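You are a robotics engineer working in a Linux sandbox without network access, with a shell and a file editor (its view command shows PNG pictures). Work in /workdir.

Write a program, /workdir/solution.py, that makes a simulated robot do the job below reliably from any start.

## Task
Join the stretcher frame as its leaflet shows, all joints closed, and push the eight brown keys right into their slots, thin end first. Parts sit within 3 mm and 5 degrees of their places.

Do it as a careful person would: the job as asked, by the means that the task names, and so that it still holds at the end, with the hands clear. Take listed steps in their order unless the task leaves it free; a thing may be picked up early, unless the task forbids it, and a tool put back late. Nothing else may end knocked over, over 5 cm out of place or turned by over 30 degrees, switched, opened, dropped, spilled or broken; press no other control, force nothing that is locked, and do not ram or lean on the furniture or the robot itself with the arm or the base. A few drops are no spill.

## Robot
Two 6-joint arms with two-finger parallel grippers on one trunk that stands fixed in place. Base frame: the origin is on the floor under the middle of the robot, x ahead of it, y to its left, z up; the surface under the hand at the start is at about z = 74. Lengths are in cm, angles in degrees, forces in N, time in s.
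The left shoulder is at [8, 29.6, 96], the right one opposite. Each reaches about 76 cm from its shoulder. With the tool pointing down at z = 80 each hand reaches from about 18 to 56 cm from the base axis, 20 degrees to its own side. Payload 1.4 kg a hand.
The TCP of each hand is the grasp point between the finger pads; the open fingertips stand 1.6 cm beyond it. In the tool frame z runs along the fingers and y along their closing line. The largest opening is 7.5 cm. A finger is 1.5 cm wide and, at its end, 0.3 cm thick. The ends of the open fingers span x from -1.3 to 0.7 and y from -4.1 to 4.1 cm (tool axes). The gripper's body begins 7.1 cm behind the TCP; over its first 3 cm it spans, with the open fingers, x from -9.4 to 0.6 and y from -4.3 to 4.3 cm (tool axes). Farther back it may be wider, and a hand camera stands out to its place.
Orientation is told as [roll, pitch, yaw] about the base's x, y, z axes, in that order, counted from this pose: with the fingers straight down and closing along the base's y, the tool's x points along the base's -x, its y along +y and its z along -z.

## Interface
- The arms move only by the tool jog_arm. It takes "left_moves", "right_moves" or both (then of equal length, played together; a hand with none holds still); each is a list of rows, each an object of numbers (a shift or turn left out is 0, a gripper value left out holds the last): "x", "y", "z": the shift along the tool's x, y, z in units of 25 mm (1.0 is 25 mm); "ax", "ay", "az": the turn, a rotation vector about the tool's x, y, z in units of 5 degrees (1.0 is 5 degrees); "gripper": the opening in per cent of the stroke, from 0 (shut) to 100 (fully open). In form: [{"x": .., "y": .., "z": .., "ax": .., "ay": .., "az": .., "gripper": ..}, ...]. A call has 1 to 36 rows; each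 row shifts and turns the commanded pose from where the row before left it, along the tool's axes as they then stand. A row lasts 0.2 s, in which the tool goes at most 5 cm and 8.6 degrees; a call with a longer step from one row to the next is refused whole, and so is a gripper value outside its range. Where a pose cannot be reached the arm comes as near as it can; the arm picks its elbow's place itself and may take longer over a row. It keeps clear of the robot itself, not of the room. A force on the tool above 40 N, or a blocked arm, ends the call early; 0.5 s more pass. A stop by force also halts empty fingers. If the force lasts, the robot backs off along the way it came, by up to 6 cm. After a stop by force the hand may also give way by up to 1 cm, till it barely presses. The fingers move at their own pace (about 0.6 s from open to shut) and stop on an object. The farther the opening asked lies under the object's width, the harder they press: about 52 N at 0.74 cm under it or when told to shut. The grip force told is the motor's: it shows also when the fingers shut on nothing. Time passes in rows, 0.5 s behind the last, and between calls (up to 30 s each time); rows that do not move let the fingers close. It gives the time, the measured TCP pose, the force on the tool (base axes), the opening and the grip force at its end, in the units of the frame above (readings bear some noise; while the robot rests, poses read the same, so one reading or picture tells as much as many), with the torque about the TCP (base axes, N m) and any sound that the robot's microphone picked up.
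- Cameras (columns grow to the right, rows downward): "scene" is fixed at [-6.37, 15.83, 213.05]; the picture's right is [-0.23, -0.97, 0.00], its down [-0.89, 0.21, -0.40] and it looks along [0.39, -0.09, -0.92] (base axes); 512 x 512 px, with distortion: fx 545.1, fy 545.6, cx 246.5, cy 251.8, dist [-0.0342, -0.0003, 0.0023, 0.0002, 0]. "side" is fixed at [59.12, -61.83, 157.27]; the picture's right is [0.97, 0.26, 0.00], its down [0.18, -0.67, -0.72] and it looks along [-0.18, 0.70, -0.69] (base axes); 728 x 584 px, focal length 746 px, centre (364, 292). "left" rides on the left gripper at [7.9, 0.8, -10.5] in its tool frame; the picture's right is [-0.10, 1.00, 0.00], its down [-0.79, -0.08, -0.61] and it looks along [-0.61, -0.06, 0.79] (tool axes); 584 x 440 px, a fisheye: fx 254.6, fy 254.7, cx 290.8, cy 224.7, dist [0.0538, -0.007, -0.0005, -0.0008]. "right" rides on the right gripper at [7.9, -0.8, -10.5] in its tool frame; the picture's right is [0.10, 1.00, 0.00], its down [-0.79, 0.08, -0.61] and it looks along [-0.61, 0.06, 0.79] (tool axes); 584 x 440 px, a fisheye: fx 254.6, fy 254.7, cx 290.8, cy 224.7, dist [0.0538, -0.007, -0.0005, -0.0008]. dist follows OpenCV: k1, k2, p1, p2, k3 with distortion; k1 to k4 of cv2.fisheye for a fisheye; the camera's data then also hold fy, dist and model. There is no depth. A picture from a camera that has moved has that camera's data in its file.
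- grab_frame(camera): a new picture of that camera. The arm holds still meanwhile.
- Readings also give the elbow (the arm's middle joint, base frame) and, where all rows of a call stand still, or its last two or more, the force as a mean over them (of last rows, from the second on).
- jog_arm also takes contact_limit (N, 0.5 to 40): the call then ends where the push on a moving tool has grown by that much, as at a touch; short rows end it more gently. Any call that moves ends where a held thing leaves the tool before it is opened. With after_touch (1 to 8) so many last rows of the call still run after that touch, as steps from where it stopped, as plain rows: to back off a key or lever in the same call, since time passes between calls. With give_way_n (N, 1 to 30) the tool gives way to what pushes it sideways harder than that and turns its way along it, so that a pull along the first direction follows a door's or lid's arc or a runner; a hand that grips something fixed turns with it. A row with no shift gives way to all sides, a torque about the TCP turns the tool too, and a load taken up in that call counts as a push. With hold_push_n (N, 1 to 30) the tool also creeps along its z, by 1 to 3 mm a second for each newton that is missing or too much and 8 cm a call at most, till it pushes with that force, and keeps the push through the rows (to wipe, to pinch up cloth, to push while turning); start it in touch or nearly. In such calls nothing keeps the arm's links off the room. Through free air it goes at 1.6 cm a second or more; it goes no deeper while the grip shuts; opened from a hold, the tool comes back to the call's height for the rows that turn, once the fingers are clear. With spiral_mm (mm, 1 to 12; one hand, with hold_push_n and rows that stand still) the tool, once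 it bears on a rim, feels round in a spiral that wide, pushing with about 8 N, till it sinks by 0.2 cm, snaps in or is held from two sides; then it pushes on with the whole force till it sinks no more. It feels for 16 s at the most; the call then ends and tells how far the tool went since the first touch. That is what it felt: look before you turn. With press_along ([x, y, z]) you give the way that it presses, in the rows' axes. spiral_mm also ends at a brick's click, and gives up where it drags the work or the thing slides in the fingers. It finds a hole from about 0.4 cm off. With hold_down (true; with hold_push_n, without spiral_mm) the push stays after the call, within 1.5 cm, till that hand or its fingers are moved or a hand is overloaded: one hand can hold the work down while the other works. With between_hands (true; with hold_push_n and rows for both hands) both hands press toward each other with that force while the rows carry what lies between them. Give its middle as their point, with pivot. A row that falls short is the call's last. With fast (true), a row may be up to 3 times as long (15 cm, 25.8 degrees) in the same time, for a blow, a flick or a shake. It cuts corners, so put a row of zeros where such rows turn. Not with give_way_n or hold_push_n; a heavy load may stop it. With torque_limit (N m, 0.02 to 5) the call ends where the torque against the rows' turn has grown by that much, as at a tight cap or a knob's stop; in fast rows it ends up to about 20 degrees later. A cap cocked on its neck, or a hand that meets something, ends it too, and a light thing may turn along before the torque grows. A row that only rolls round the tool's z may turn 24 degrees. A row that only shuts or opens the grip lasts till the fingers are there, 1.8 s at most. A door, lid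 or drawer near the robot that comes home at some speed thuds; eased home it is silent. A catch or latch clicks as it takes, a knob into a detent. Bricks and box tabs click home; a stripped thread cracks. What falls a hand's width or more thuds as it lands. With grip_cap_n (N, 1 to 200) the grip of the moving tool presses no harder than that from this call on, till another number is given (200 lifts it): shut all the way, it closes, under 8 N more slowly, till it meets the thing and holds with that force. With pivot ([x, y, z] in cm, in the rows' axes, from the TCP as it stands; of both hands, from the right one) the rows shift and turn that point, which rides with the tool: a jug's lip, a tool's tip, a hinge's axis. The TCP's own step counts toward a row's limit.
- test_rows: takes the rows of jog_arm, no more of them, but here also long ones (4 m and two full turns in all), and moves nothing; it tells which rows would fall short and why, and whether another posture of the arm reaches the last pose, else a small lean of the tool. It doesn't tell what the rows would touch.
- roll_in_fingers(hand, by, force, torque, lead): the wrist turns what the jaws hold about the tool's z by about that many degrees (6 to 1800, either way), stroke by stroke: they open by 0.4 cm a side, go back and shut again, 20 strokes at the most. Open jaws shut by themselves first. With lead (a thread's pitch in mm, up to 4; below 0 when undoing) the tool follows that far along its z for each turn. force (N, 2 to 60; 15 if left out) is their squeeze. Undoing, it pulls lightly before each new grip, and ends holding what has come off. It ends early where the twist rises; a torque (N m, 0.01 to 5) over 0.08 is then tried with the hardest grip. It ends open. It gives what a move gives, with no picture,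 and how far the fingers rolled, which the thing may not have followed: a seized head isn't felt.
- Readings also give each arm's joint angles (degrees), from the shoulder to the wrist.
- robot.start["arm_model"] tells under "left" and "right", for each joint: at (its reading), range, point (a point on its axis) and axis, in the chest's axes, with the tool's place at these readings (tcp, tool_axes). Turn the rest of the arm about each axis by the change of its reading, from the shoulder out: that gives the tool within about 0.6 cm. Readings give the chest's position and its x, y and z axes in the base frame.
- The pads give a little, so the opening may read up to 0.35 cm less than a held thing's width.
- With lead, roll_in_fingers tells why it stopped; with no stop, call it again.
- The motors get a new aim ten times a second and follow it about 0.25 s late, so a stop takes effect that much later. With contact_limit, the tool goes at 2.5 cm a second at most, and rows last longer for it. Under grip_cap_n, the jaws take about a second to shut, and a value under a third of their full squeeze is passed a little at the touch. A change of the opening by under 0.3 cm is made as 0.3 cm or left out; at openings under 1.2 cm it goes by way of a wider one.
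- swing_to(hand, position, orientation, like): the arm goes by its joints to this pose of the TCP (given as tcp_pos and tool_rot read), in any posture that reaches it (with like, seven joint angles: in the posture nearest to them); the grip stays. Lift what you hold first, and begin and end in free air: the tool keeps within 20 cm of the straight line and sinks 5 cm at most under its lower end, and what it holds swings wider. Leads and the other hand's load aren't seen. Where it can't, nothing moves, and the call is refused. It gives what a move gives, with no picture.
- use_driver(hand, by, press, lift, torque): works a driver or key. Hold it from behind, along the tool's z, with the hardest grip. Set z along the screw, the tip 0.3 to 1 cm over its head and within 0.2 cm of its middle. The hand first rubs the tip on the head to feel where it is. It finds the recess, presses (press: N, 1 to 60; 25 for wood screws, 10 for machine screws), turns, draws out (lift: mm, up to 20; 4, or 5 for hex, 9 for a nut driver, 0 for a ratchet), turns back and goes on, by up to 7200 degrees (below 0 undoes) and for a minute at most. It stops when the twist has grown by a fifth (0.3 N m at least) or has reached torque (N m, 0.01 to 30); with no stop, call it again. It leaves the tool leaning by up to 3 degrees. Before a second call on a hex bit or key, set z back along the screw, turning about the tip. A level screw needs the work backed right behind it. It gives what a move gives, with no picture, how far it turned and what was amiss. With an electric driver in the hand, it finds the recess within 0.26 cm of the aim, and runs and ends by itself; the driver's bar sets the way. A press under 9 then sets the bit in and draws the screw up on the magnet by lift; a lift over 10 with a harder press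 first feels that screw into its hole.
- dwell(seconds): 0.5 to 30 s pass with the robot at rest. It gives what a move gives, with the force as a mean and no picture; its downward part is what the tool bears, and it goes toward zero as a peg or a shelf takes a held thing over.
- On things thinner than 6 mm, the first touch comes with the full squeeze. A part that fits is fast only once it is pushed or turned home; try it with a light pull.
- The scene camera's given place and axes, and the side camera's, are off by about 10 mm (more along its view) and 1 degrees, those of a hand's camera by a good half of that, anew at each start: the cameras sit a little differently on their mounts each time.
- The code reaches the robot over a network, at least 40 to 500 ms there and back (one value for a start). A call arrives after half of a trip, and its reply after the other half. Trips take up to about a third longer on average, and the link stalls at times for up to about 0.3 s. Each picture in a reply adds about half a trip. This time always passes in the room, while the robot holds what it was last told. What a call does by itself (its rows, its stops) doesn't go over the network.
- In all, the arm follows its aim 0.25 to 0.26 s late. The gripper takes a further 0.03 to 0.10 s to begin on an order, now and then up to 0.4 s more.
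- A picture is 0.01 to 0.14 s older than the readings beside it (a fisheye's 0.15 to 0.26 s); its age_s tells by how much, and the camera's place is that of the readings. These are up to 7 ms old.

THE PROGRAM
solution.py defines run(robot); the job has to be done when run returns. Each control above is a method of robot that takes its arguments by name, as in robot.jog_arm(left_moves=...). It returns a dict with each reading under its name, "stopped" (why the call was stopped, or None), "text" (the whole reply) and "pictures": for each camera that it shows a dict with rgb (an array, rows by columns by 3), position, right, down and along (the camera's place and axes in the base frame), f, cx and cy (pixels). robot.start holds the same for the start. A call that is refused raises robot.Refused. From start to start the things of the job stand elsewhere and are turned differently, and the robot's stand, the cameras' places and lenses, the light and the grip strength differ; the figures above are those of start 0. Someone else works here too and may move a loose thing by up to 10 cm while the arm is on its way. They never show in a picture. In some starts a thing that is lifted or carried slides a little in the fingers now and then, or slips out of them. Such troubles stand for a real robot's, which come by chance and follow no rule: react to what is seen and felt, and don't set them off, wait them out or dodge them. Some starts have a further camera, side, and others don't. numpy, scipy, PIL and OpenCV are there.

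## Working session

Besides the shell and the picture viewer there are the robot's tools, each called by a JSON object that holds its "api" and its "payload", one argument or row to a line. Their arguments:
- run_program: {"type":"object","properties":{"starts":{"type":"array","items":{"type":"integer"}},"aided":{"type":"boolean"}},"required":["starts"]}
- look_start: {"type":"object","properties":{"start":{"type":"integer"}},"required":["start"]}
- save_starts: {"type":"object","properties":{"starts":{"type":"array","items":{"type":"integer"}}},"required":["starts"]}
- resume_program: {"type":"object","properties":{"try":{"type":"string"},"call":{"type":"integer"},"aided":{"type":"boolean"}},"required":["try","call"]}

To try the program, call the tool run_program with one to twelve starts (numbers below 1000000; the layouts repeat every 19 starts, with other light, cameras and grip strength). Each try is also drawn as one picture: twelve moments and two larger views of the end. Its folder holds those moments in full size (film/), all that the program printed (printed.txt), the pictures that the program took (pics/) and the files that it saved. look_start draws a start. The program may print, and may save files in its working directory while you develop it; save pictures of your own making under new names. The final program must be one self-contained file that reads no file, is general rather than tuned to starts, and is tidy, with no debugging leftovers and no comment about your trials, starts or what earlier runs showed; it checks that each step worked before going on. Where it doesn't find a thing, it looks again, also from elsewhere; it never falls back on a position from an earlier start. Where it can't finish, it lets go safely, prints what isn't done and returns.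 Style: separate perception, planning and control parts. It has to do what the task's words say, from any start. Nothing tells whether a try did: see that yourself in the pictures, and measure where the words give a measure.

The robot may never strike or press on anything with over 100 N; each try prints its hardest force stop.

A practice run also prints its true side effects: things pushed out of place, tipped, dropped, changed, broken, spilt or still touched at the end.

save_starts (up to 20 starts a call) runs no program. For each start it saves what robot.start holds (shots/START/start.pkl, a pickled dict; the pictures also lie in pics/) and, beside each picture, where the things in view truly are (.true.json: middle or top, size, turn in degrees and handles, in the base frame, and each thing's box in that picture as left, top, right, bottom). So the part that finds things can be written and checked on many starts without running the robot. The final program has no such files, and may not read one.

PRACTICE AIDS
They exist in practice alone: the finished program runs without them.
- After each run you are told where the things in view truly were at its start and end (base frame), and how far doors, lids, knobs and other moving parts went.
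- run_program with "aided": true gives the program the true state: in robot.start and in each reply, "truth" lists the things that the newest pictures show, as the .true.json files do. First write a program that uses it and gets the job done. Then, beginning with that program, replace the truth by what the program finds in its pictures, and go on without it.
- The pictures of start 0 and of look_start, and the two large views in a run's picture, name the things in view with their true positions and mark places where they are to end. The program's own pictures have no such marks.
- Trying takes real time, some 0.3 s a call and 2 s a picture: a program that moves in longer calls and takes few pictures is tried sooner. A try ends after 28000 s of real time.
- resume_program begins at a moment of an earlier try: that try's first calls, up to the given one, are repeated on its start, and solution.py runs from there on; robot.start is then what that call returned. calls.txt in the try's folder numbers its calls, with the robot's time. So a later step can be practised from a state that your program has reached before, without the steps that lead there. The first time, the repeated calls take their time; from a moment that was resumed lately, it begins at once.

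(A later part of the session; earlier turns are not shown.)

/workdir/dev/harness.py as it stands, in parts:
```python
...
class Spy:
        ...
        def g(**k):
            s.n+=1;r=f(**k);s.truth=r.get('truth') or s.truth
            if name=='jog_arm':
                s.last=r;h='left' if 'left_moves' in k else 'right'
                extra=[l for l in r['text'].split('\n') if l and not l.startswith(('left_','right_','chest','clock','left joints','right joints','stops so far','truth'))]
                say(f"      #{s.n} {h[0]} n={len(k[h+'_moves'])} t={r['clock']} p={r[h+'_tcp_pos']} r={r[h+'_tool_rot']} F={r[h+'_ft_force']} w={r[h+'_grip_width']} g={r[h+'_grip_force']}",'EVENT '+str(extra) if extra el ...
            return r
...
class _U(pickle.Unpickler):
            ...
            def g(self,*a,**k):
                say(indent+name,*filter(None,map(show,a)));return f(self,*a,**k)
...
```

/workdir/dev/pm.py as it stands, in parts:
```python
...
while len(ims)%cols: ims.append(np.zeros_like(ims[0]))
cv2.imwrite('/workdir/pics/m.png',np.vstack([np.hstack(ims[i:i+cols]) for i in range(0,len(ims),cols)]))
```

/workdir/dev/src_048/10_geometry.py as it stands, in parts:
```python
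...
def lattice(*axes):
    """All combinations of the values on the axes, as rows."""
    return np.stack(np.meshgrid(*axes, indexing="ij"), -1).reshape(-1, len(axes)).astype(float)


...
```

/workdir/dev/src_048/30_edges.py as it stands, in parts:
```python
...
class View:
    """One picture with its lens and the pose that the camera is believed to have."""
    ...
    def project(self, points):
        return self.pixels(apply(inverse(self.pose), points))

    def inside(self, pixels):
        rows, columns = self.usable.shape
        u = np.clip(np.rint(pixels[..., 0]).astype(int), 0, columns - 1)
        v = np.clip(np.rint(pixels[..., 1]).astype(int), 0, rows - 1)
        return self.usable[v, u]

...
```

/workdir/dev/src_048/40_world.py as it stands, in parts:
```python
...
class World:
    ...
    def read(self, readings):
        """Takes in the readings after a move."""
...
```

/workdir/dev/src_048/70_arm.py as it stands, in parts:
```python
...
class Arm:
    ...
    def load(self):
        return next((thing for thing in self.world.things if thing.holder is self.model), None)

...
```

{"api": "save_starts", "payload": {
  "starts": [5020,5021,5022,5023,5024,5025,5026,5027,5028,5029,5030,5031,5032,5033,5034,5035,5036,5037,5038,5039]
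}}

```text
shots/5020: start.pkl, pics/000_scene.true.json, pics/000_right.true.json, pics/000_left.true.json, pics/000_side.true.json
shots/5021: start.pkl, pics/000_scene.true.json, pics/000_right.true.json, pics/000_left.true.json, pics/000_side.true.json
shots/5022: start.pkl, pics/000_scene.true.json, pics/000_right.true.json, pics/000_left.true.json, pics/000_side.true.json
shots/5023: start.pkl, pics/000_scene.true.json, pics/000_right.true.json, pics/000_left.true.json, pics/000_side.true.json
shots/5024: start.pkl, pics/000_scene.true.json, pics/000_right.true.json, pics/000_left.true.json, pics/000_side.true.json
shots/5025: start.pkl, pics/000_scene.true.json, pics/000_right.true.json, pics/000_left.true.json, pics/000_side.true.json
shots/5026: start.pkl, pics/000_scene.true.json, pics/000_right.true.json, pics/000_left.true.json, pics/000_side.true.json
shots/5027: start.pkl, pics/000_scene.true.json, pics/000_right.true.json, pics/000_left.true.json, pics/000_side.true.json
shots/5028: start.pkl, pics/000_scene.true.json, pics/000_right.true.json, pics/000_left.true.json, pics/000_side.true.json
shots/5029: start.pkl, pics/000_scene.true.json, pics/000_right.true.json, pics/000_left.true.json, pics/000_side.true.json
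shots/5030: start.pkl, pics/000_scene.true.json, pics/000_right.true.json, pics/000_left.true.json, pics/000_side.true.json
shots/5031: start.pkl, pics/000_scene.true.json, pics/000_right.true.json, pics/000_left.true.json, pics/000_side.true.json
shots/5032: start.pkl, pics/000_scene.true.json, pics/000_right.true.json, pics/000_left.true.json, pics/000_side.true.json
shots/5033: start.pkl, pics/000_scene.true.json, pics/000_right.true.json, pics/000_left.true.json, pics/000_side.true.json
shots/5034: start.pkl, pics/000_scene.true.json, pics/000_right.true.json, pics/000_left.true.json, pics/000_side.true.json
shots/5035: start.pkl, pics/000_scene.true.json, pics/000_right.true.json, pics/000_left.true.json, pics/000_side.true.json
shots/5036: start.pkl, pics/000_scene.true.json, pics/000_right.true.json, pics/000_left.true.json, pics/000_side.true.json
shots/5037: start.pkl, pics/000_scene.true.json, pics/000_right.true.json, pics/000_left.true.json, pics/000_side.true.json
shots/5038: start.pkl, pics/000_scene.true.json, pics/000_right.true.json, pics/000_left.true.json, pics/000_side.true.json
shots/5039: start.pkl, pics/000_scene.true.json, pics/000_right.true.json, pics/000_left.true.json, pics/000_side.true.json
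```

{"api": "save_starts", "payload": {
  "starts": [5040,5041,5042,5043,5044,5045,5046,5047,5048,5049,5050,5051,5052,5053,5054,5055,5056,5057,5058,5059]
}}

```text
shots/5040: start.pkl, pics/000_scene.true.json, pics/000_right.true.json, pics/000_left.true.json, pics/000_side.true.json
shots/5041: start.pkl, pics/000_scene.true.json, pics/000_right.true.json, pics/000_left.true.json, pics/000_side.true.json
shots/5042: start.pkl, pics/000_scene.true.json, pics/000_right.true.json, pics/000_left.true.json, pics/000_side.true.json
shots/5043: start.pkl, pics/000_scene.true.json, pics/000_right.true.json, pics/000_left.true.json, pics/000_side.true.json
shots/5044: start.pkl, pics/000_scene.true.json, pics/000_right.true.json, pics/000_left.true.json, pics/000_side.true.json
shots/5045: start.pkl, pics/000_scene.true.json, pics/000_right.true.json, pics/000_left.true.json, pics/000_side.true.json
shots/5046: start.pkl, pics/000_scene.true.json, pics/000_right.true.json, pics/000_left.true.json, pics/000_side.true.json
shots/5047: start.pkl, pics/000_scene.true.json, pics/000_right.true.json, pics/000_left.true.json, pics/000_side.true.json
shots/5048: start.pkl, pics/000_scene.true.json, pics/000_right.true.json, pics/000_left.true.json, pics/000_side.true.json
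shots/5049: start.pkl, pics/000_scene.true.json, pics/000_right.true.json, pics/000_left.true.json, pics/000_side.true.json
shots/5050: start.pkl, pics/000_scene.true.json, pics/000_right.true.json, pics/000_left.true.json, pics/000_side.true.json
shots/5051: start.pkl, pics/000_scene.true.json, pics/000_right.true.json, pics/000_left.true.json, pics/000_side.true.json
shots/5052: start.pkl, pics/000_scene.true.json, pics/000_right.true.json, pics/000_left.true.json, pics/000_side.true.json
shots/5053: start.pkl, pics/000_scene.true.json, pics/000_right.true.json, pics/000_left.true.json, pics/000_side.true.json
shots/5054: start.pkl, pics/000_scene.true.json, pics/000_right.true.json, pics/000_left.true.json, pics/000_side.true.json
shots/5055: start.pkl, pics/000_scene.true.json, pics/000_right.true.json, pics/000_left.true.json, pics/000_side.true.json
shots/5056: start.pkl, pics/000_scene.true.json, pics/000_right.true.json, pics/000_left.true.json, pics/000_side.true.json
shots/5057: start.pkl, pics/000_scene.true.json, pics/000_right.true.json, pics/000_left.true.json, pics/000_side.true.json
shots/5058: start.pkl, pics/000_scene.true.json, pics/000_right.true.json, pics/000_left.true.json, pics/000_side.true.json
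shots/5059: start.pkl, pics/000_scene.true.json, pics/000_right.true.json, pics/000_left.true.json, pics/000_side.true.json
```

{"api": "save_starts", "payload": {
  "starts": [5060,5061,5062,5063,5064,5065,5066,5067,5068,5069,5070,5071,5072,5073,5074,5075,5076,5077,5078,5079]
}}

```text
shots/5060: start.pkl, pics/000_scene.true.json, pics/000_right.true.json, pics/000_left.true.json, pics/000_side.true.json
shots/5061: start.pkl, pics/000_scene.true.json, pics/000_right.true.json, pics/000_left.true.json, pics/000_side.true.json
shots/5062: start.pkl, pics/000_scene.true.json, pics/000_right.true.json, pics/000_left.true.json, pics/000_side.true.json
shots/5063: start.pkl, pics/000_scene.true.json, pics/000_right.true.json, pics/000_left.true.json, pics/000_side.true.json
shots/5064: start.pkl, pics/000_scene.true.json, pics/000_right.true.json, pics/000_left.true.json, pics/000_side.true.json
shots/5065: start.pkl, pics/000_scene.true.json, pics/000_right.true.json, pics/000_left.true.json, pics/000_side.true.json
shots/5066: start.pkl, pics/000_scene.true.json, pics/000_right.true.json, pics/000_left.true.json, pics/000_side.true.json
shots/5067: start.pkl, pics/000_scene.true.json, pics/000_right.true.json, pics/000_left.true.json, pics/000_side.true.json
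shots/5068: start.pkl, pics/000_scene.true.json, pics/000_right.true.json, pics/000_left.true.json, pics/000_side.true.json
shots/5069: start.pkl, pics/000_scene.true.json, pics/000_right.true.json, pics/000_left.true.json, pics/000_side.true.json
shots/5070: start.pkl, pics/000_scene.true.json, pics/000_right.true.json, pics/000_left.true.json, pics/000_side.true.json
shots/5071: start.pkl, pics/000_scene.true.json, pics/000_right.true.json, pics/000_left.true.json, pics/000_side.true.json
shots/5072: start.pkl, pics/000_scene.true.json, pics/000_right.true.json, pics/000_left.true.json, pics/000_side.true.json
shots/5073: start.pkl, pics/000_scene.true.json, pics/000_right.true.json, pics/000_left.true.json, pics/000_side.true.json
shots/5074: start.pkl, pics/000_scene.true.json, pics/000_right.true.json, pics/000_left.true.json, pics/000_side.true.json
shots/5075: start.pkl, pics/000_scene.true.json, pics/000_right.true.json, pics/000_left.true.json, pics/000_side.true.json
shots/5076: start.pkl, pics/000_scene.true.json, pics/000_right.true.json, pics/000_left.true.json, pics/000_side.true.json
shots/5077: start.pkl, pics/000_scene.true.json, pics/000_right.true.json, pics/000_left.true.json, pics/000_side.true.json
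shots/5078: start.pkl, pics/000_scene.true.json, pics/000_right.true.json, pics/000_left.true.json, pics/000_side.true.json
shots/5079: start.pkl, pics/000_scene.true.json, pics/000_right.true.json, pics/000_left.true.json, pics/000_side.true.json
```

{"api": "save_starts", "payload": {
  "starts": [5080,5081,5082,5083,5084,5085,5086,5087,5088,5089,5090,5091,5092,5093,5094,5095,5096,5097,5098,5099]
}}

```text
shots/5080: start.pkl, pics/000_scene.true.json, pics/000_right.true.json, pics/000_left.true.json, pics/000_side.true.json
shots/5081: start.pkl, pics/000_scene.true.json, pics/000_right.true.json, pics/000_left.true.json, pics/000_side.true.json
shots/5082: start.pkl, pics/000_scene.true.json, pics/000_right.true.json, pics/000_left.true.json, pics/000_side.true.json
shots/5083: start.pkl, pics/000_scene.true.json, pics/000_right.true.json, pics/000_left.true.json, pics/000_side.true.json
shots/5084: start.pkl, pics/000_scene.true.json, pics/000_right.true.json, pics/000_left.true.json, pics/000_side.true.json
shots/5085: start.pkl, pics/000_scene.true.json, pics/000_right.true.json, pics/000_left.true.json, pics/000_side.true.json
shots/5086: start.pkl, pics/000_scene.true.json, pics/000_right.true.json, pics/000_left.true.json, pics/000_side.true.json
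shots/5087: start.pkl, pics/000_scene.true.json, pics/000_right.true.json, pics/000_left.true.json, pics/000_side.true.json
shots/5088: start.pkl, pics/000_scene.true.json, pics/000_right.true.json, pics/000_left.true.json, pics/000_side.true.json
shots/5089: start.pkl, pics/000_scene.true.json, pics/000_right.true.json, pics/000_left.true.json, pics/000_side.true.json
shots/5090: start.pkl, pics/000_scene.true.json, pics/000_right.true.json, pics/000_left.true.json, pics/000_side.true.json
shots/5091: start.pkl, pics/000_scene.true.json, pics/000_right.true.json, pics/000_left.true.json, pics/000_side.true.json
shots/5092: start.pkl, pics/000_scene.true.json, pics/000_right.true.json, pics/000_left.true.json, pics/000_side.true.json
shots/5093: start.pkl, pics/000_scene.true.json, pics/000_right.true.json, pics/000_left.true.json, pics/000_side.true.json
shots/5094: start.pkl, pics/000_scene.true.json, pics/000_right.true.json, pics/000_left.true.json, pics/000_side.true.json
shots/5095: start.pkl, pics/000_scene.true.json, pics/000_right.true.json, pics/000_left.true.json, pics/000_side.true.json
shots/5096: start.pkl, pics/000_scene.true.json, pics/000_right.true.json, pics/000_left.true.json, pics/000_side.true.json
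shots/5097: start.pkl, pics/000_scene.true.json, pics/000_right.true.json, pics/000_left.true.json, pics/000_side.true.json
shots/5098: start.pkl, pics/000_scene.true.json, pics/000_right.true.json, pics/000_left.true.json, pics/000_side.true.json
shots/5099: start.pkl, pics/000_scene.true.json, pics/000_right.true.json, pics/000_left.true.json, pics/000_side.true.json
```

```bash
cd /workdir && grep -n "colours\b" src/*.py | grep -v "^src/30_edges.py:24" | cut -c1-190; grep -n "def view_of" -A22 src/40_world.py; grep -n "def overhead" -A6 src/*.py; sed -n 1,50p src/35_search.py
```

```text
src/30_edges.py:278:    contrast = view.colours.wood - view.colours.bench
src/35_search.py:54:        image, others = view.colours.key, [body for body in others if body.shape.material[0] != WOOD]
src/35_search.py:56:        image = cv2.morphologyEx(view.colours.wood, cv2.MORPH_CLOSE, disc(4 if view.fisheye else 1))
src/35_search.py:102:    colours = view.colours
src/35_search.py:103:    colour = sample(colours.key if body.shape is KEY else np.maximum(colours.wood, colours.glare), pixels)
src/40_world.py:283:        view.hand, view.colours = self.hands.get(camera), Colours(view)
src/45_eyes.py:25:        green = overhead(view, view.colours.bench, MAP_X, MAP_Y, TABLE_Z) > 0.5
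src/45_eyes.py:39:        bench, light = view.colours.bench, view.rgb[..., 1]
src/45_eyes.py:184:        brown = view.colours.key * (cv2.dilate(known, disc(2)) == 0) * view.usable
280:    def view_of(self, camera, picture):
281-        """The picture as a view, with the bodies that hide things from it."""
282-        view = View(picture)
283-        view.hand, view.colours = self.hands.get(camera), Colours(view)
284-        view.covers = [body for name, hand in self.hands.items() if name != camera for body in hand.bulk()]
285-        if view.hand:
286-            fingers = gripper_shape(round(view.hand.opening, 1), 0.05)
287-            view.covers.append(Body(fingers, inverse(view.hand.mount), rides=True, traced=False))
288-        self.update(view)
289-        return view
290-
291-    def update(self, view):
292-        """Gives a view its camera's pose, how the state moves that, and the bodies, all as now believed."""
293-        self.carry()
294-        if view.hand:
295-            view.pose = view.hand.tool @ view.hand.mount
296-            view.rows = self.through_hand(view.hand, view.pose[:3, 3])
297-        else:
298-            view.pose, view.rows = self.scene_pose, np.eye(len(self.covariance))[self.scene_state]
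299-        view.bodies = self.things + view.covers
300-
301-    def first_guess(self, view):
302-        """The camera's pose, searched for widely if it is only roughly known against the things."""
src/35_search.py:22:def overhead(view, image, xs, ys, z):
src/35_search.py-23-    """An image as it lies on a level grid; rows follow x and columns y."""
src/35_search.py-24-    points = np.stack(np.broadcast_arrays(xs[:, None], ys[None], z), -1)
src/35_search.py-25-    return sample(image.astype(np.float32), view.project(points))
src/35_search.py-26-
src/35_search.py-27-
src/35_search.py-28-def disc(radius):
# ======================================================================================
# Perception: finding parts anywhere in a picture, and telling them apart
# ======================================================================================


def silhouette(view, bodies):
    """The pixels that these bodies cover."""
    mask = np.zeros(view.usable.shape, np.uint8)
    for body in bodies:
        place = view.local(body)
        for corners in body.shape.corners:
            steps = np.linspace(0, 1, 9)[:, None, None]
            points = apply(place, corners[:4] + steps * (corners[4:] - corners[:4]))
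            for piece in zip(points, points[1:]):
                piece = np.vstack(piece)
                piece = piece[piece[:, 2] > 0.5]
                if len(piece) > 2:
                    cv2.fillConvexPoly(mask, cv2.convexHull(np.rint(view.pixels(piece)).astype(np.int32)), 1)
    return mask


def overhead(view, image, xs, ys, z):
    """An image as it lies on a level grid; rows follow x and columns y."""
    points = np.stack(np.broadcast_arrays(xs[:, None], ys[None], z), -1)
    return sample(image.astype(np.float32), view.project(points))


def disc(radius):
    size = 2 * int(round(radius)) + 1
    return cv2.getStructuringElement(cv2.MORPH_ELLIPSE, (size, size))


@functools.cache
def stencil(shape, yaw, step):
    """Weights that are positive on a shape's footprint and negative on a ring around it."""
    corners = apply(flat(0, 0, 0, yaw), shape.corners)[..., 1::-1] / step
    half = int(np.abs(corners).max()) + 5
    inside = np.zeros((2 * half + 1,) * 2, np.uint8)
    for block in corners:
        cv2.fillConvexPoly(inside, cv2.convexHull(np.rint(16 * (block + half)).astype(np.int32)), 1, shift=4)
    ring, core = cv2.dilate(inside, disc(3)) - inside, cv2.erode(inside, disc(1))
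    return (core / core.sum() - ring / ring.sum()).astype(np.float32)


def search(view, shape, height, others, centre, radius):
    """Yields rough level poses of a shape at this height whose footprint has the right colour, the best first.

    Only the square of this radius about the centre is searched; others are the bodies that are accounted for.
    """
    length, width = 2 * shape.half[:2]
```

```bash
cd /workdir && cat > dev/cast.py <<'EOF'
exec(open('/workdir/dev/lib.py').read())
rows=[]
for d in sorted(glob.glob('/workdir/shots/*'),key=lambda s:int(s.split('/')[-1])):
    st=pickle.load(open(d+'/start.pkl','rb'));r=[int(d.split('/')[-1])]
    for cam in ('scene','left','right'):
        v=View(st['pictures'][cam]);sm=cv2.GaussianBlur(v.rgb,(0,0),.8);lg=np.log(sm+5)
        px=v.project(lattice(np.arange(32,64,.5),np.arange(-22,40,.5),[74]));px=px[v.inside(px)];u=np.rint(px).astype(int).clip(0,[v.rgb.shape[1]-1,v.rgb.shape[0]-1])
        l=lg[u[:,1],u[:,0]];l=l[l[:,1]>np.log(75)];red=l[:,0]-l[:,1];yel=l[:,1]-l[:,2]
        lo=np.percentile(red,20);g=np.abs(red-lo)<.04
        r+=[np.median(red[g]),np.median(yel[g]),np.exp(np.median(l[g,1]))-5,g.mean()]
    rows.append(r)
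R=np.array(rows);np.set_printoptions(precision=2,suppress=True,linewidth=200)
for k,c in enumerate(('scene','left','right')):
    print(c);print(np.percentile(R[:,1+4*k:5+4*k],[0,2,10,50,90,98,100],axis=0).T)
    for j in (0,1,2):
        o=np.argsort(R[:,1+4*k+j]);print('  ',j,R[o[:4],0].astype(int),R[o[-4:],0].astype(int))
EOF
python3 dev/cast.py
```

```text
scene
[[ -0.34  -0.19  -0.17  -0.12  -0.07  -0.05   0.04]
 [ -0.06   0.04   0.07   0.11   0.15   0.18   0.24]
 [128.74 137.56 144.62 168.76 195.21 207.33 229.36]
 [  0.44   0.45   0.49   0.59   0.76   0.78   0.81]]
   0 [5026 5078    2 5082] [5030 5011 5041   85]
   1 [5026   15 5031 5090] [5002 5043 5056   85]
   2 [  63 5057 5085 5022] [5061 5053 5086 5016]
left
[[ -0.2   -0.19  -0.16  -0.12  -0.08  -0.06  -0.03]
 [  0.01   0.02   0.07   0.11   0.15   0.18   0.2 ]
 [134.93 149.3  165.93 192.97 221.61 244.97 254.58]
 [  0.38   0.41   0.54   0.62   0.72   0.77   0.81]]
   0 [5065 5005 5017 5053] [5025 5030 5088 5011]
   1 [5053 5074 5026 5088] [5042 5043   85 5047]
   2 [  17 5059 5098 5014] [5016 5040 5074 5088]
right
[[ -0.2   -0.18  -0.15  -0.1   -0.06  -0.04  -0.  ]
 [  0.02   0.03   0.06   0.11   0.15   0.16   0.18]
 [151.04 155.9  179.25 209.42 242.65 254.19 254.57]
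 [  0.29   0.39   0.51   0.6    0.7    0.73   0.76]]
   0 [   2 5082 5014 5029] [5069 5077 5027 5011]
   1 [5026   15 5053 5017] [  85 5056 5048 5069]
   2 [5007 5094 5057 5039] [5050 5017 5011 5071]
```

```bash
cd /workdir && cat > dev/sv.py <<'EOF'
import cv2,numpy as np,sys
rows=[]
for s in sys.argv[1:]:
    ims=[cv2.imread(f'/workdir/shots/{s}/pics/000_{c}.png') for c in ('scene','left','right')]
    ims=[cv2.resize(i,(int(i.shape[1]*300/i.shape[0]),300),interpolation=cv2.INTER_AREA) for i in ims]
    r=np.hstack(ims);cv2.putText(r,s,(5,20),0,.7,(0,0,255),2);rows.append(r)
if len(rows)%2: rows.append(0*rows[0])
cv2.imwrite('/workdir/pics/m.png',np.vstack([np.hstack(rows[i:i+2]) for i in range(0,len(rows),2)]))
EOF
python3 dev/sv.py 5026 5011 5088 5071 5016 5050 5017 5074
```

```text
(no output)
```

View /workdir/pics/m.png

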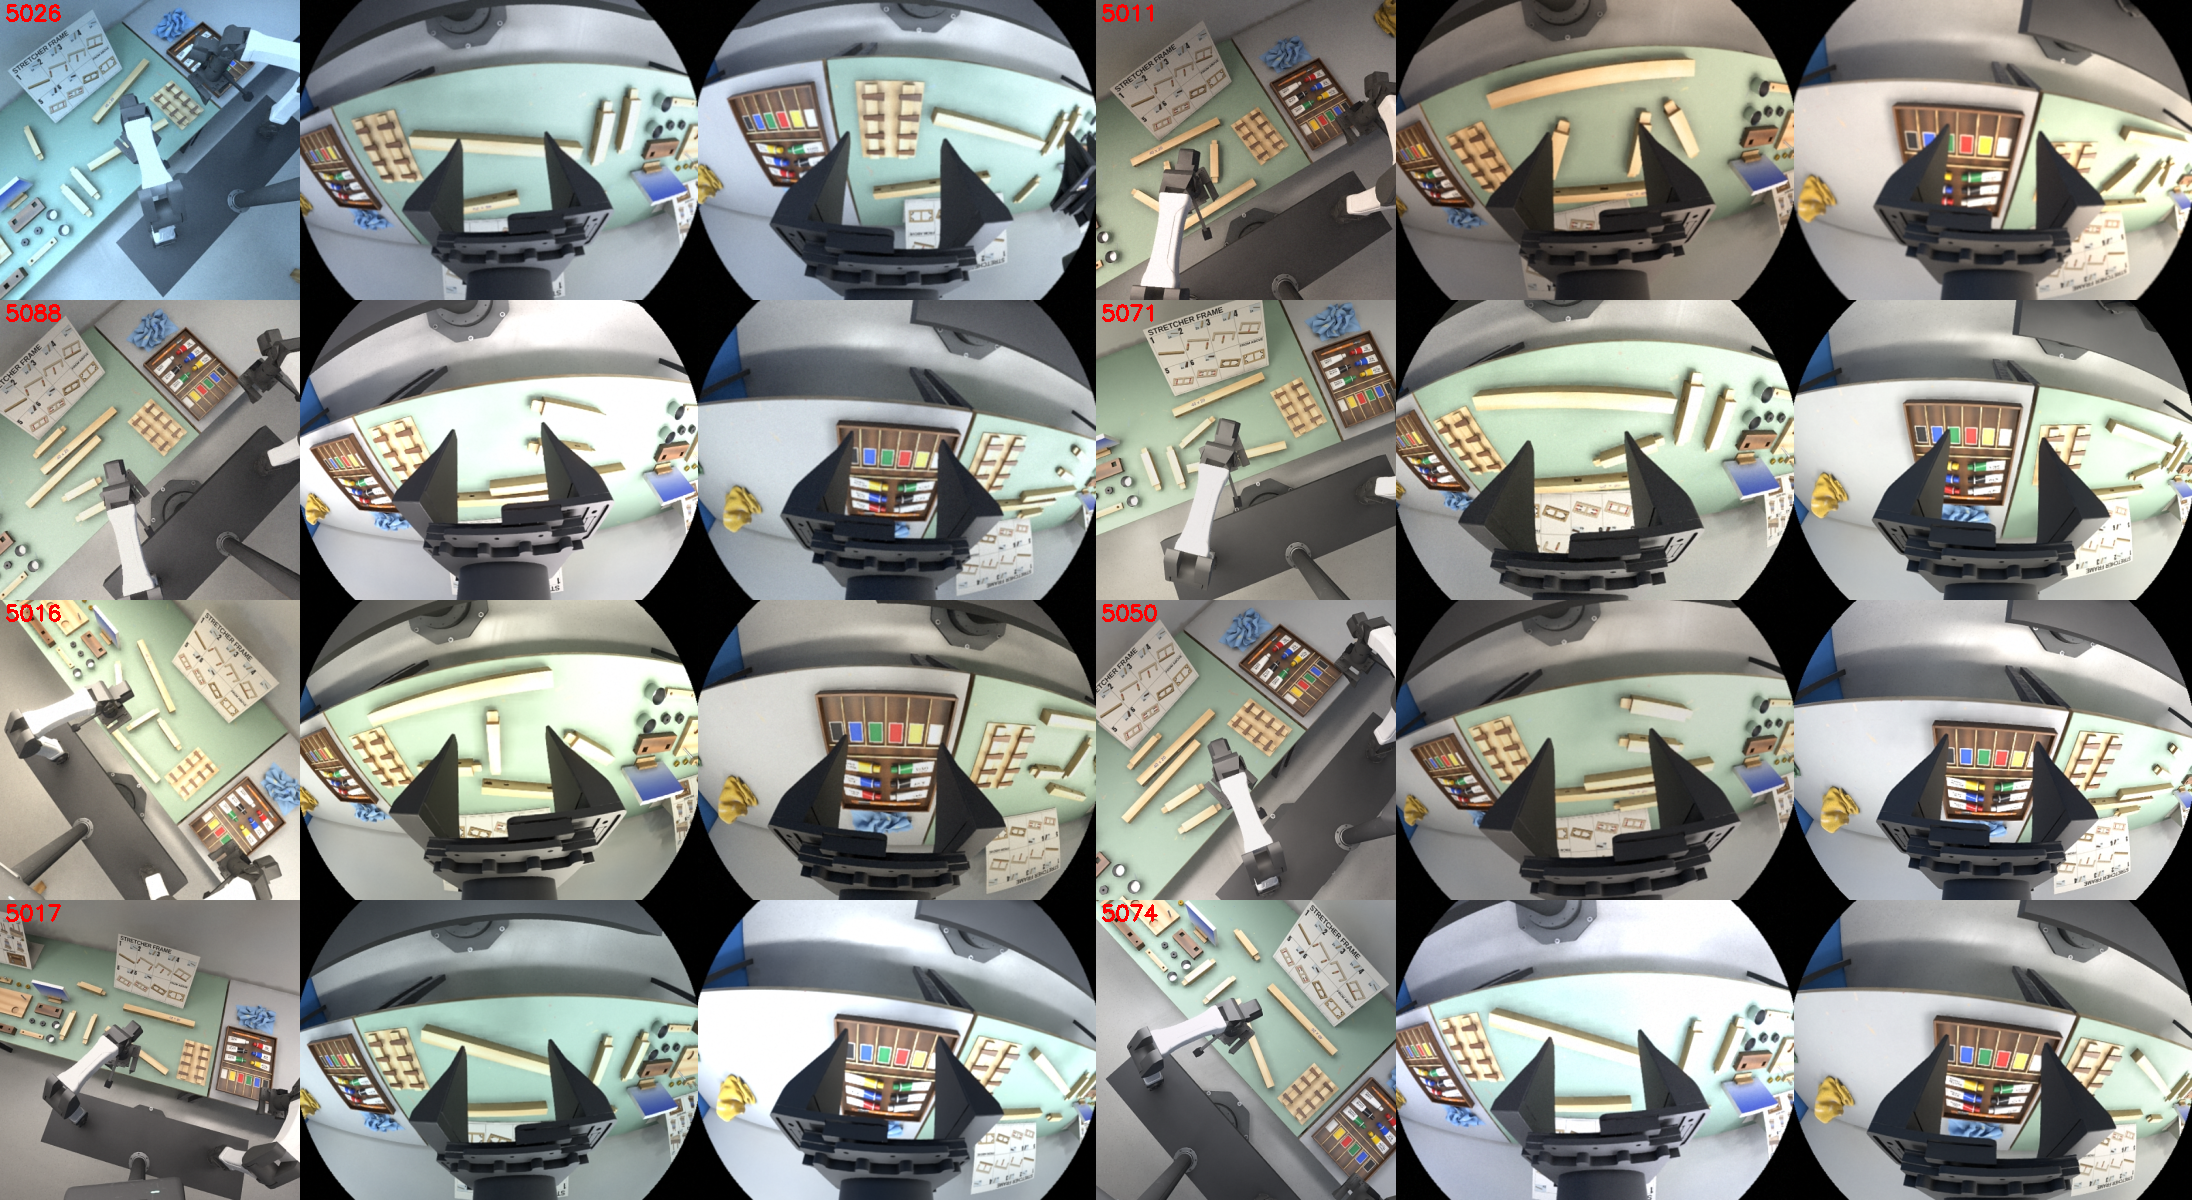

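```bash
cd /workdir && grep -vE '^ +\[|^$|^      #' runs/048_start75/log.txt | cut -c1-170 > /tmp/l.txt; grep -n "r0:" /tmp/l.txt | sed -E 's/.*look ([0-9]+) ([a-z]+).*(r0:[0-9\/!]+).*/\1:\3/' | tr '\n' ' ' | cut -c1-1500; echo; awk '/^STEP 1[5-9][0-9] /{p=1} /^STEP 2[0-9][0-9] /{p=0} p' /tmp/l.txt | head -50
```

```text
2:r0:116/144 4:r0:229/261 6:r0:225/251 8:r0:233/241 10:r0:219/236 13:r0:46/46 15:r0:46/46! 17:r0:217/223 20:r0:29/39 22:r0:114/140 24:r0:114/140! 28:r0:114/140! 35:r0:7/7 37:r0:3/8! 44:r0:6/8 46:r0:53/55 49:r0:59/62 57:r0:74/74 59:r0:74/74! 65:r0:74/74! 67:r0:7/7 73:r0:7/7! 75:r0:59/62 81:r0:86/88 84:r0:88/90 87:r0:86/88 91:r0:50/51 93:r0:26/26 100:r0:19/20 103:r0:19/20! 110:r0:19/20! 112:r0:19/20! 119:r0:3/47! 122:r0:3/47! 124:r0:3/142! 126:r0:3/54! 128:r0:2/13! 130:r0:2/13! 132:r0:6/145! 134:r0:6/145! 141:r0:108/144 143:r0:241/303 145:r0:109/139 147:r0:118/142 150:r0:118/142! 153:r0:320/399 155:r0:229/266 157:r0:103/135 159:r0:127/176 161:r0:127/176! 163:r0:153/232 165:r0:102/135 167:r0:102/135! 169:r0:102/135! 171:r0:102/135! 174:r0:102/135! 177:r0:102/135! 179:r0:6/6 181:r0:6/6! 183:r0:6/6! 185:r0:103/134 187:r0:206/258 189:r0:238/271 194:r0:269/300 196:r0:269/300! 202:r0:269/300! 204:r0:269/300! 212:r0:269/300! 214:r0:269/300! 221:r0:269/300! 223:r0:269/300! 225:r0:28/30 228:r0:20/20 236:r0:23/26 238:r0:254/327 245:r0:225/311 247:r0:252/324 254:r0:201/267 258:r0:208/265 269:r0:210/265 272:r0:218/280 274:r0:200/277 278:r0:222/301 281:r0:78/89 287:r0:27/36 290:r0:27/36! 297:r0:27/36! 299:r0:27/36! 306:r0:27/36! 308:r0:27/36! 314:r0:27/36! 316:r0:27/36! 323:r0:27/36! 325:r0:5/6 332:r0:7/7 334:r0:8/9 339:r0:8/9! 343:r0:8/9! 347:r0:8/9! 357:r0:8/9! 365:r0:8/9! 369:r0:8/9! 378:r0:8/9! 381:r0:8/9! 383:r0:8/9! 387:r0:8/9! 389:r0:8/9! 397:r0:8/9! 399:r0:86/93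 404:r0:107/123 407:r

STEP 150 t=316.6  keys 
  view [ 46.81 -29.42  74.  ]
    look 153 right 1.2s r0:320/399 S1:278/295 L2:160/223 b3:56/60 s4:144/146 s5:82/89 k8:6/15! LOST k12 LOST k13
STEP 153 t=326.7  keys 
  view [ 57.24 -29.73  74.  ]
    look 155 right 0.9s r0:229/266 S1:132/151 L2:160/223! b3:56/60! s4:144/146! s5:82/89! k8:1/6! LOST k12 LOST k13
STEP 155 t=332.4  keys 
  survey
    look 157 scene 2.7s r0:103/135 S1:105/110 L2:151/157 b3:61/82 s4:58/76 s5:55/56 LOST k12 LOST k13
STEP 157 t=338.3  keys 
  view [ 57.24 -29.73  74.  ]
    look 159 right 1.0s r0:127/176 S1:197/242 L2:74/81 b3:61/82! s4:58/76! s5:55/56! k8:1/9! LOST k12 LOST k13
STEP 159 t=346.2  keys 
  view [ 58. -25.  74.]
    look 161 right 0.8s r0:127/176! S1:176/181 L2:31/31 b3:61/82! s4:26/36 s5:15/17 k8:1/9! LOST k12 LOST k13
STEP 161 t=349.6  keys 
  view [ 57.24 -29.73  74.  ]
    look 163 right 1.0s r0:153/232 S1:319/327 L2:48/55 b3:61/82! s4:32/34 s5:15/17! k8:2/22! k9:5/23! LOST k12 LOST k13
STEP 163 t=353.2  keys 
  survey
    look 165 scene 2.8s r0:102/135 S1:106/112 L2:151/157 b3:61/82 s4:58/76 s5:55/56 k9:1/7! LOST k12 LOST k13
STEP 165 t=358.8  keys 
  view [38. 15. 74.]
    look 167 left 0.7s r0:102/135! S1:106/112! L2:55/55 b3:144/146 s4:58/76! s5:40/42 k9:1/7! LOST k12 LOST k13
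STEP 167 t=366.0  keys 
  view [58. 50. 74.]
    look 169 left 0.7s r0:102/135! S1:106/112! L2:32/32 b3:133/135 s4:58/76! s5:40/42! k9:1/7! LOST k12 LOST k13
SETBACK 169 a key can't be reached where it lies ['<genexpr>', 'find_parts', 'find_parts', 'look_for', 'topple', 'rake_for']
STEP 169 t=372.6  keys 
  view [67.53 41.33 74.  ]
    look 171 left 0.7s r0:102/135! S1:106/112! L2:32/32! b3:25/30 s4:58/76! s5:40/42! k9:1/7! LOST k12 LOST k13
STEP 171 t=376.1  keys 
  view [58. -5. 74.]
    look 174 right 0.8s r0:102/135! S1:79/80 L2:147/162 b3:16/16 s4:136/169 s5:76/78 k9:1/7! LOST k12 LOST k13
STEP 174 t=388.9  keys 
  view [67.53 41.33 74.  ]
    look 177 left 0.6s r0:102/135! S1:79/80! L2:147/162! b3:16/16! s4:136/169! s5:76/78! k9:1/7! LOST k12 LOST k13
SETBACK 177 a key can't be reached where it lies ['<genexpr>', 'find_parts', 'find_parts', 'look_for', 'topple', 'rake_for']
STEP 177 t=401.3  keys 
  view [70.96 46.58 74.  ]
    look 179 left 0.8s r0:6/6 S1:79/80! L2:136/160 b3:146/148 s4:38/38 s5:78/85 k9:1/7! LOST k12 LOST k13
STEP 179 t=405.7  keys 
  view [38. 35. 74.]
    look 181 left 0.7s r0:6/6! S1:79/80! L2:30/30 b3:159/160 s4:38/38! s5:78/85! k9:1/7! LOST k12 LOST k13
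STEP 181 t=410.1  keys 
  view [70.96 46.58 74.  ]
    look 183 left 0.7s r0:6/6! S1:79/80! L2:30/30! b3:89/89 s4:38/38! s5:78/85! k9:1/7! LOST k12 LOST k13
STEP 183 t=415.9  keys 
  survey
    look 185 scene 2.5s r0:103/134 S1:105/112 L2:151/157 b3:61/82 s4:58/76 s5:54/56 k9:1/7! LOST k12 LOST k13
```

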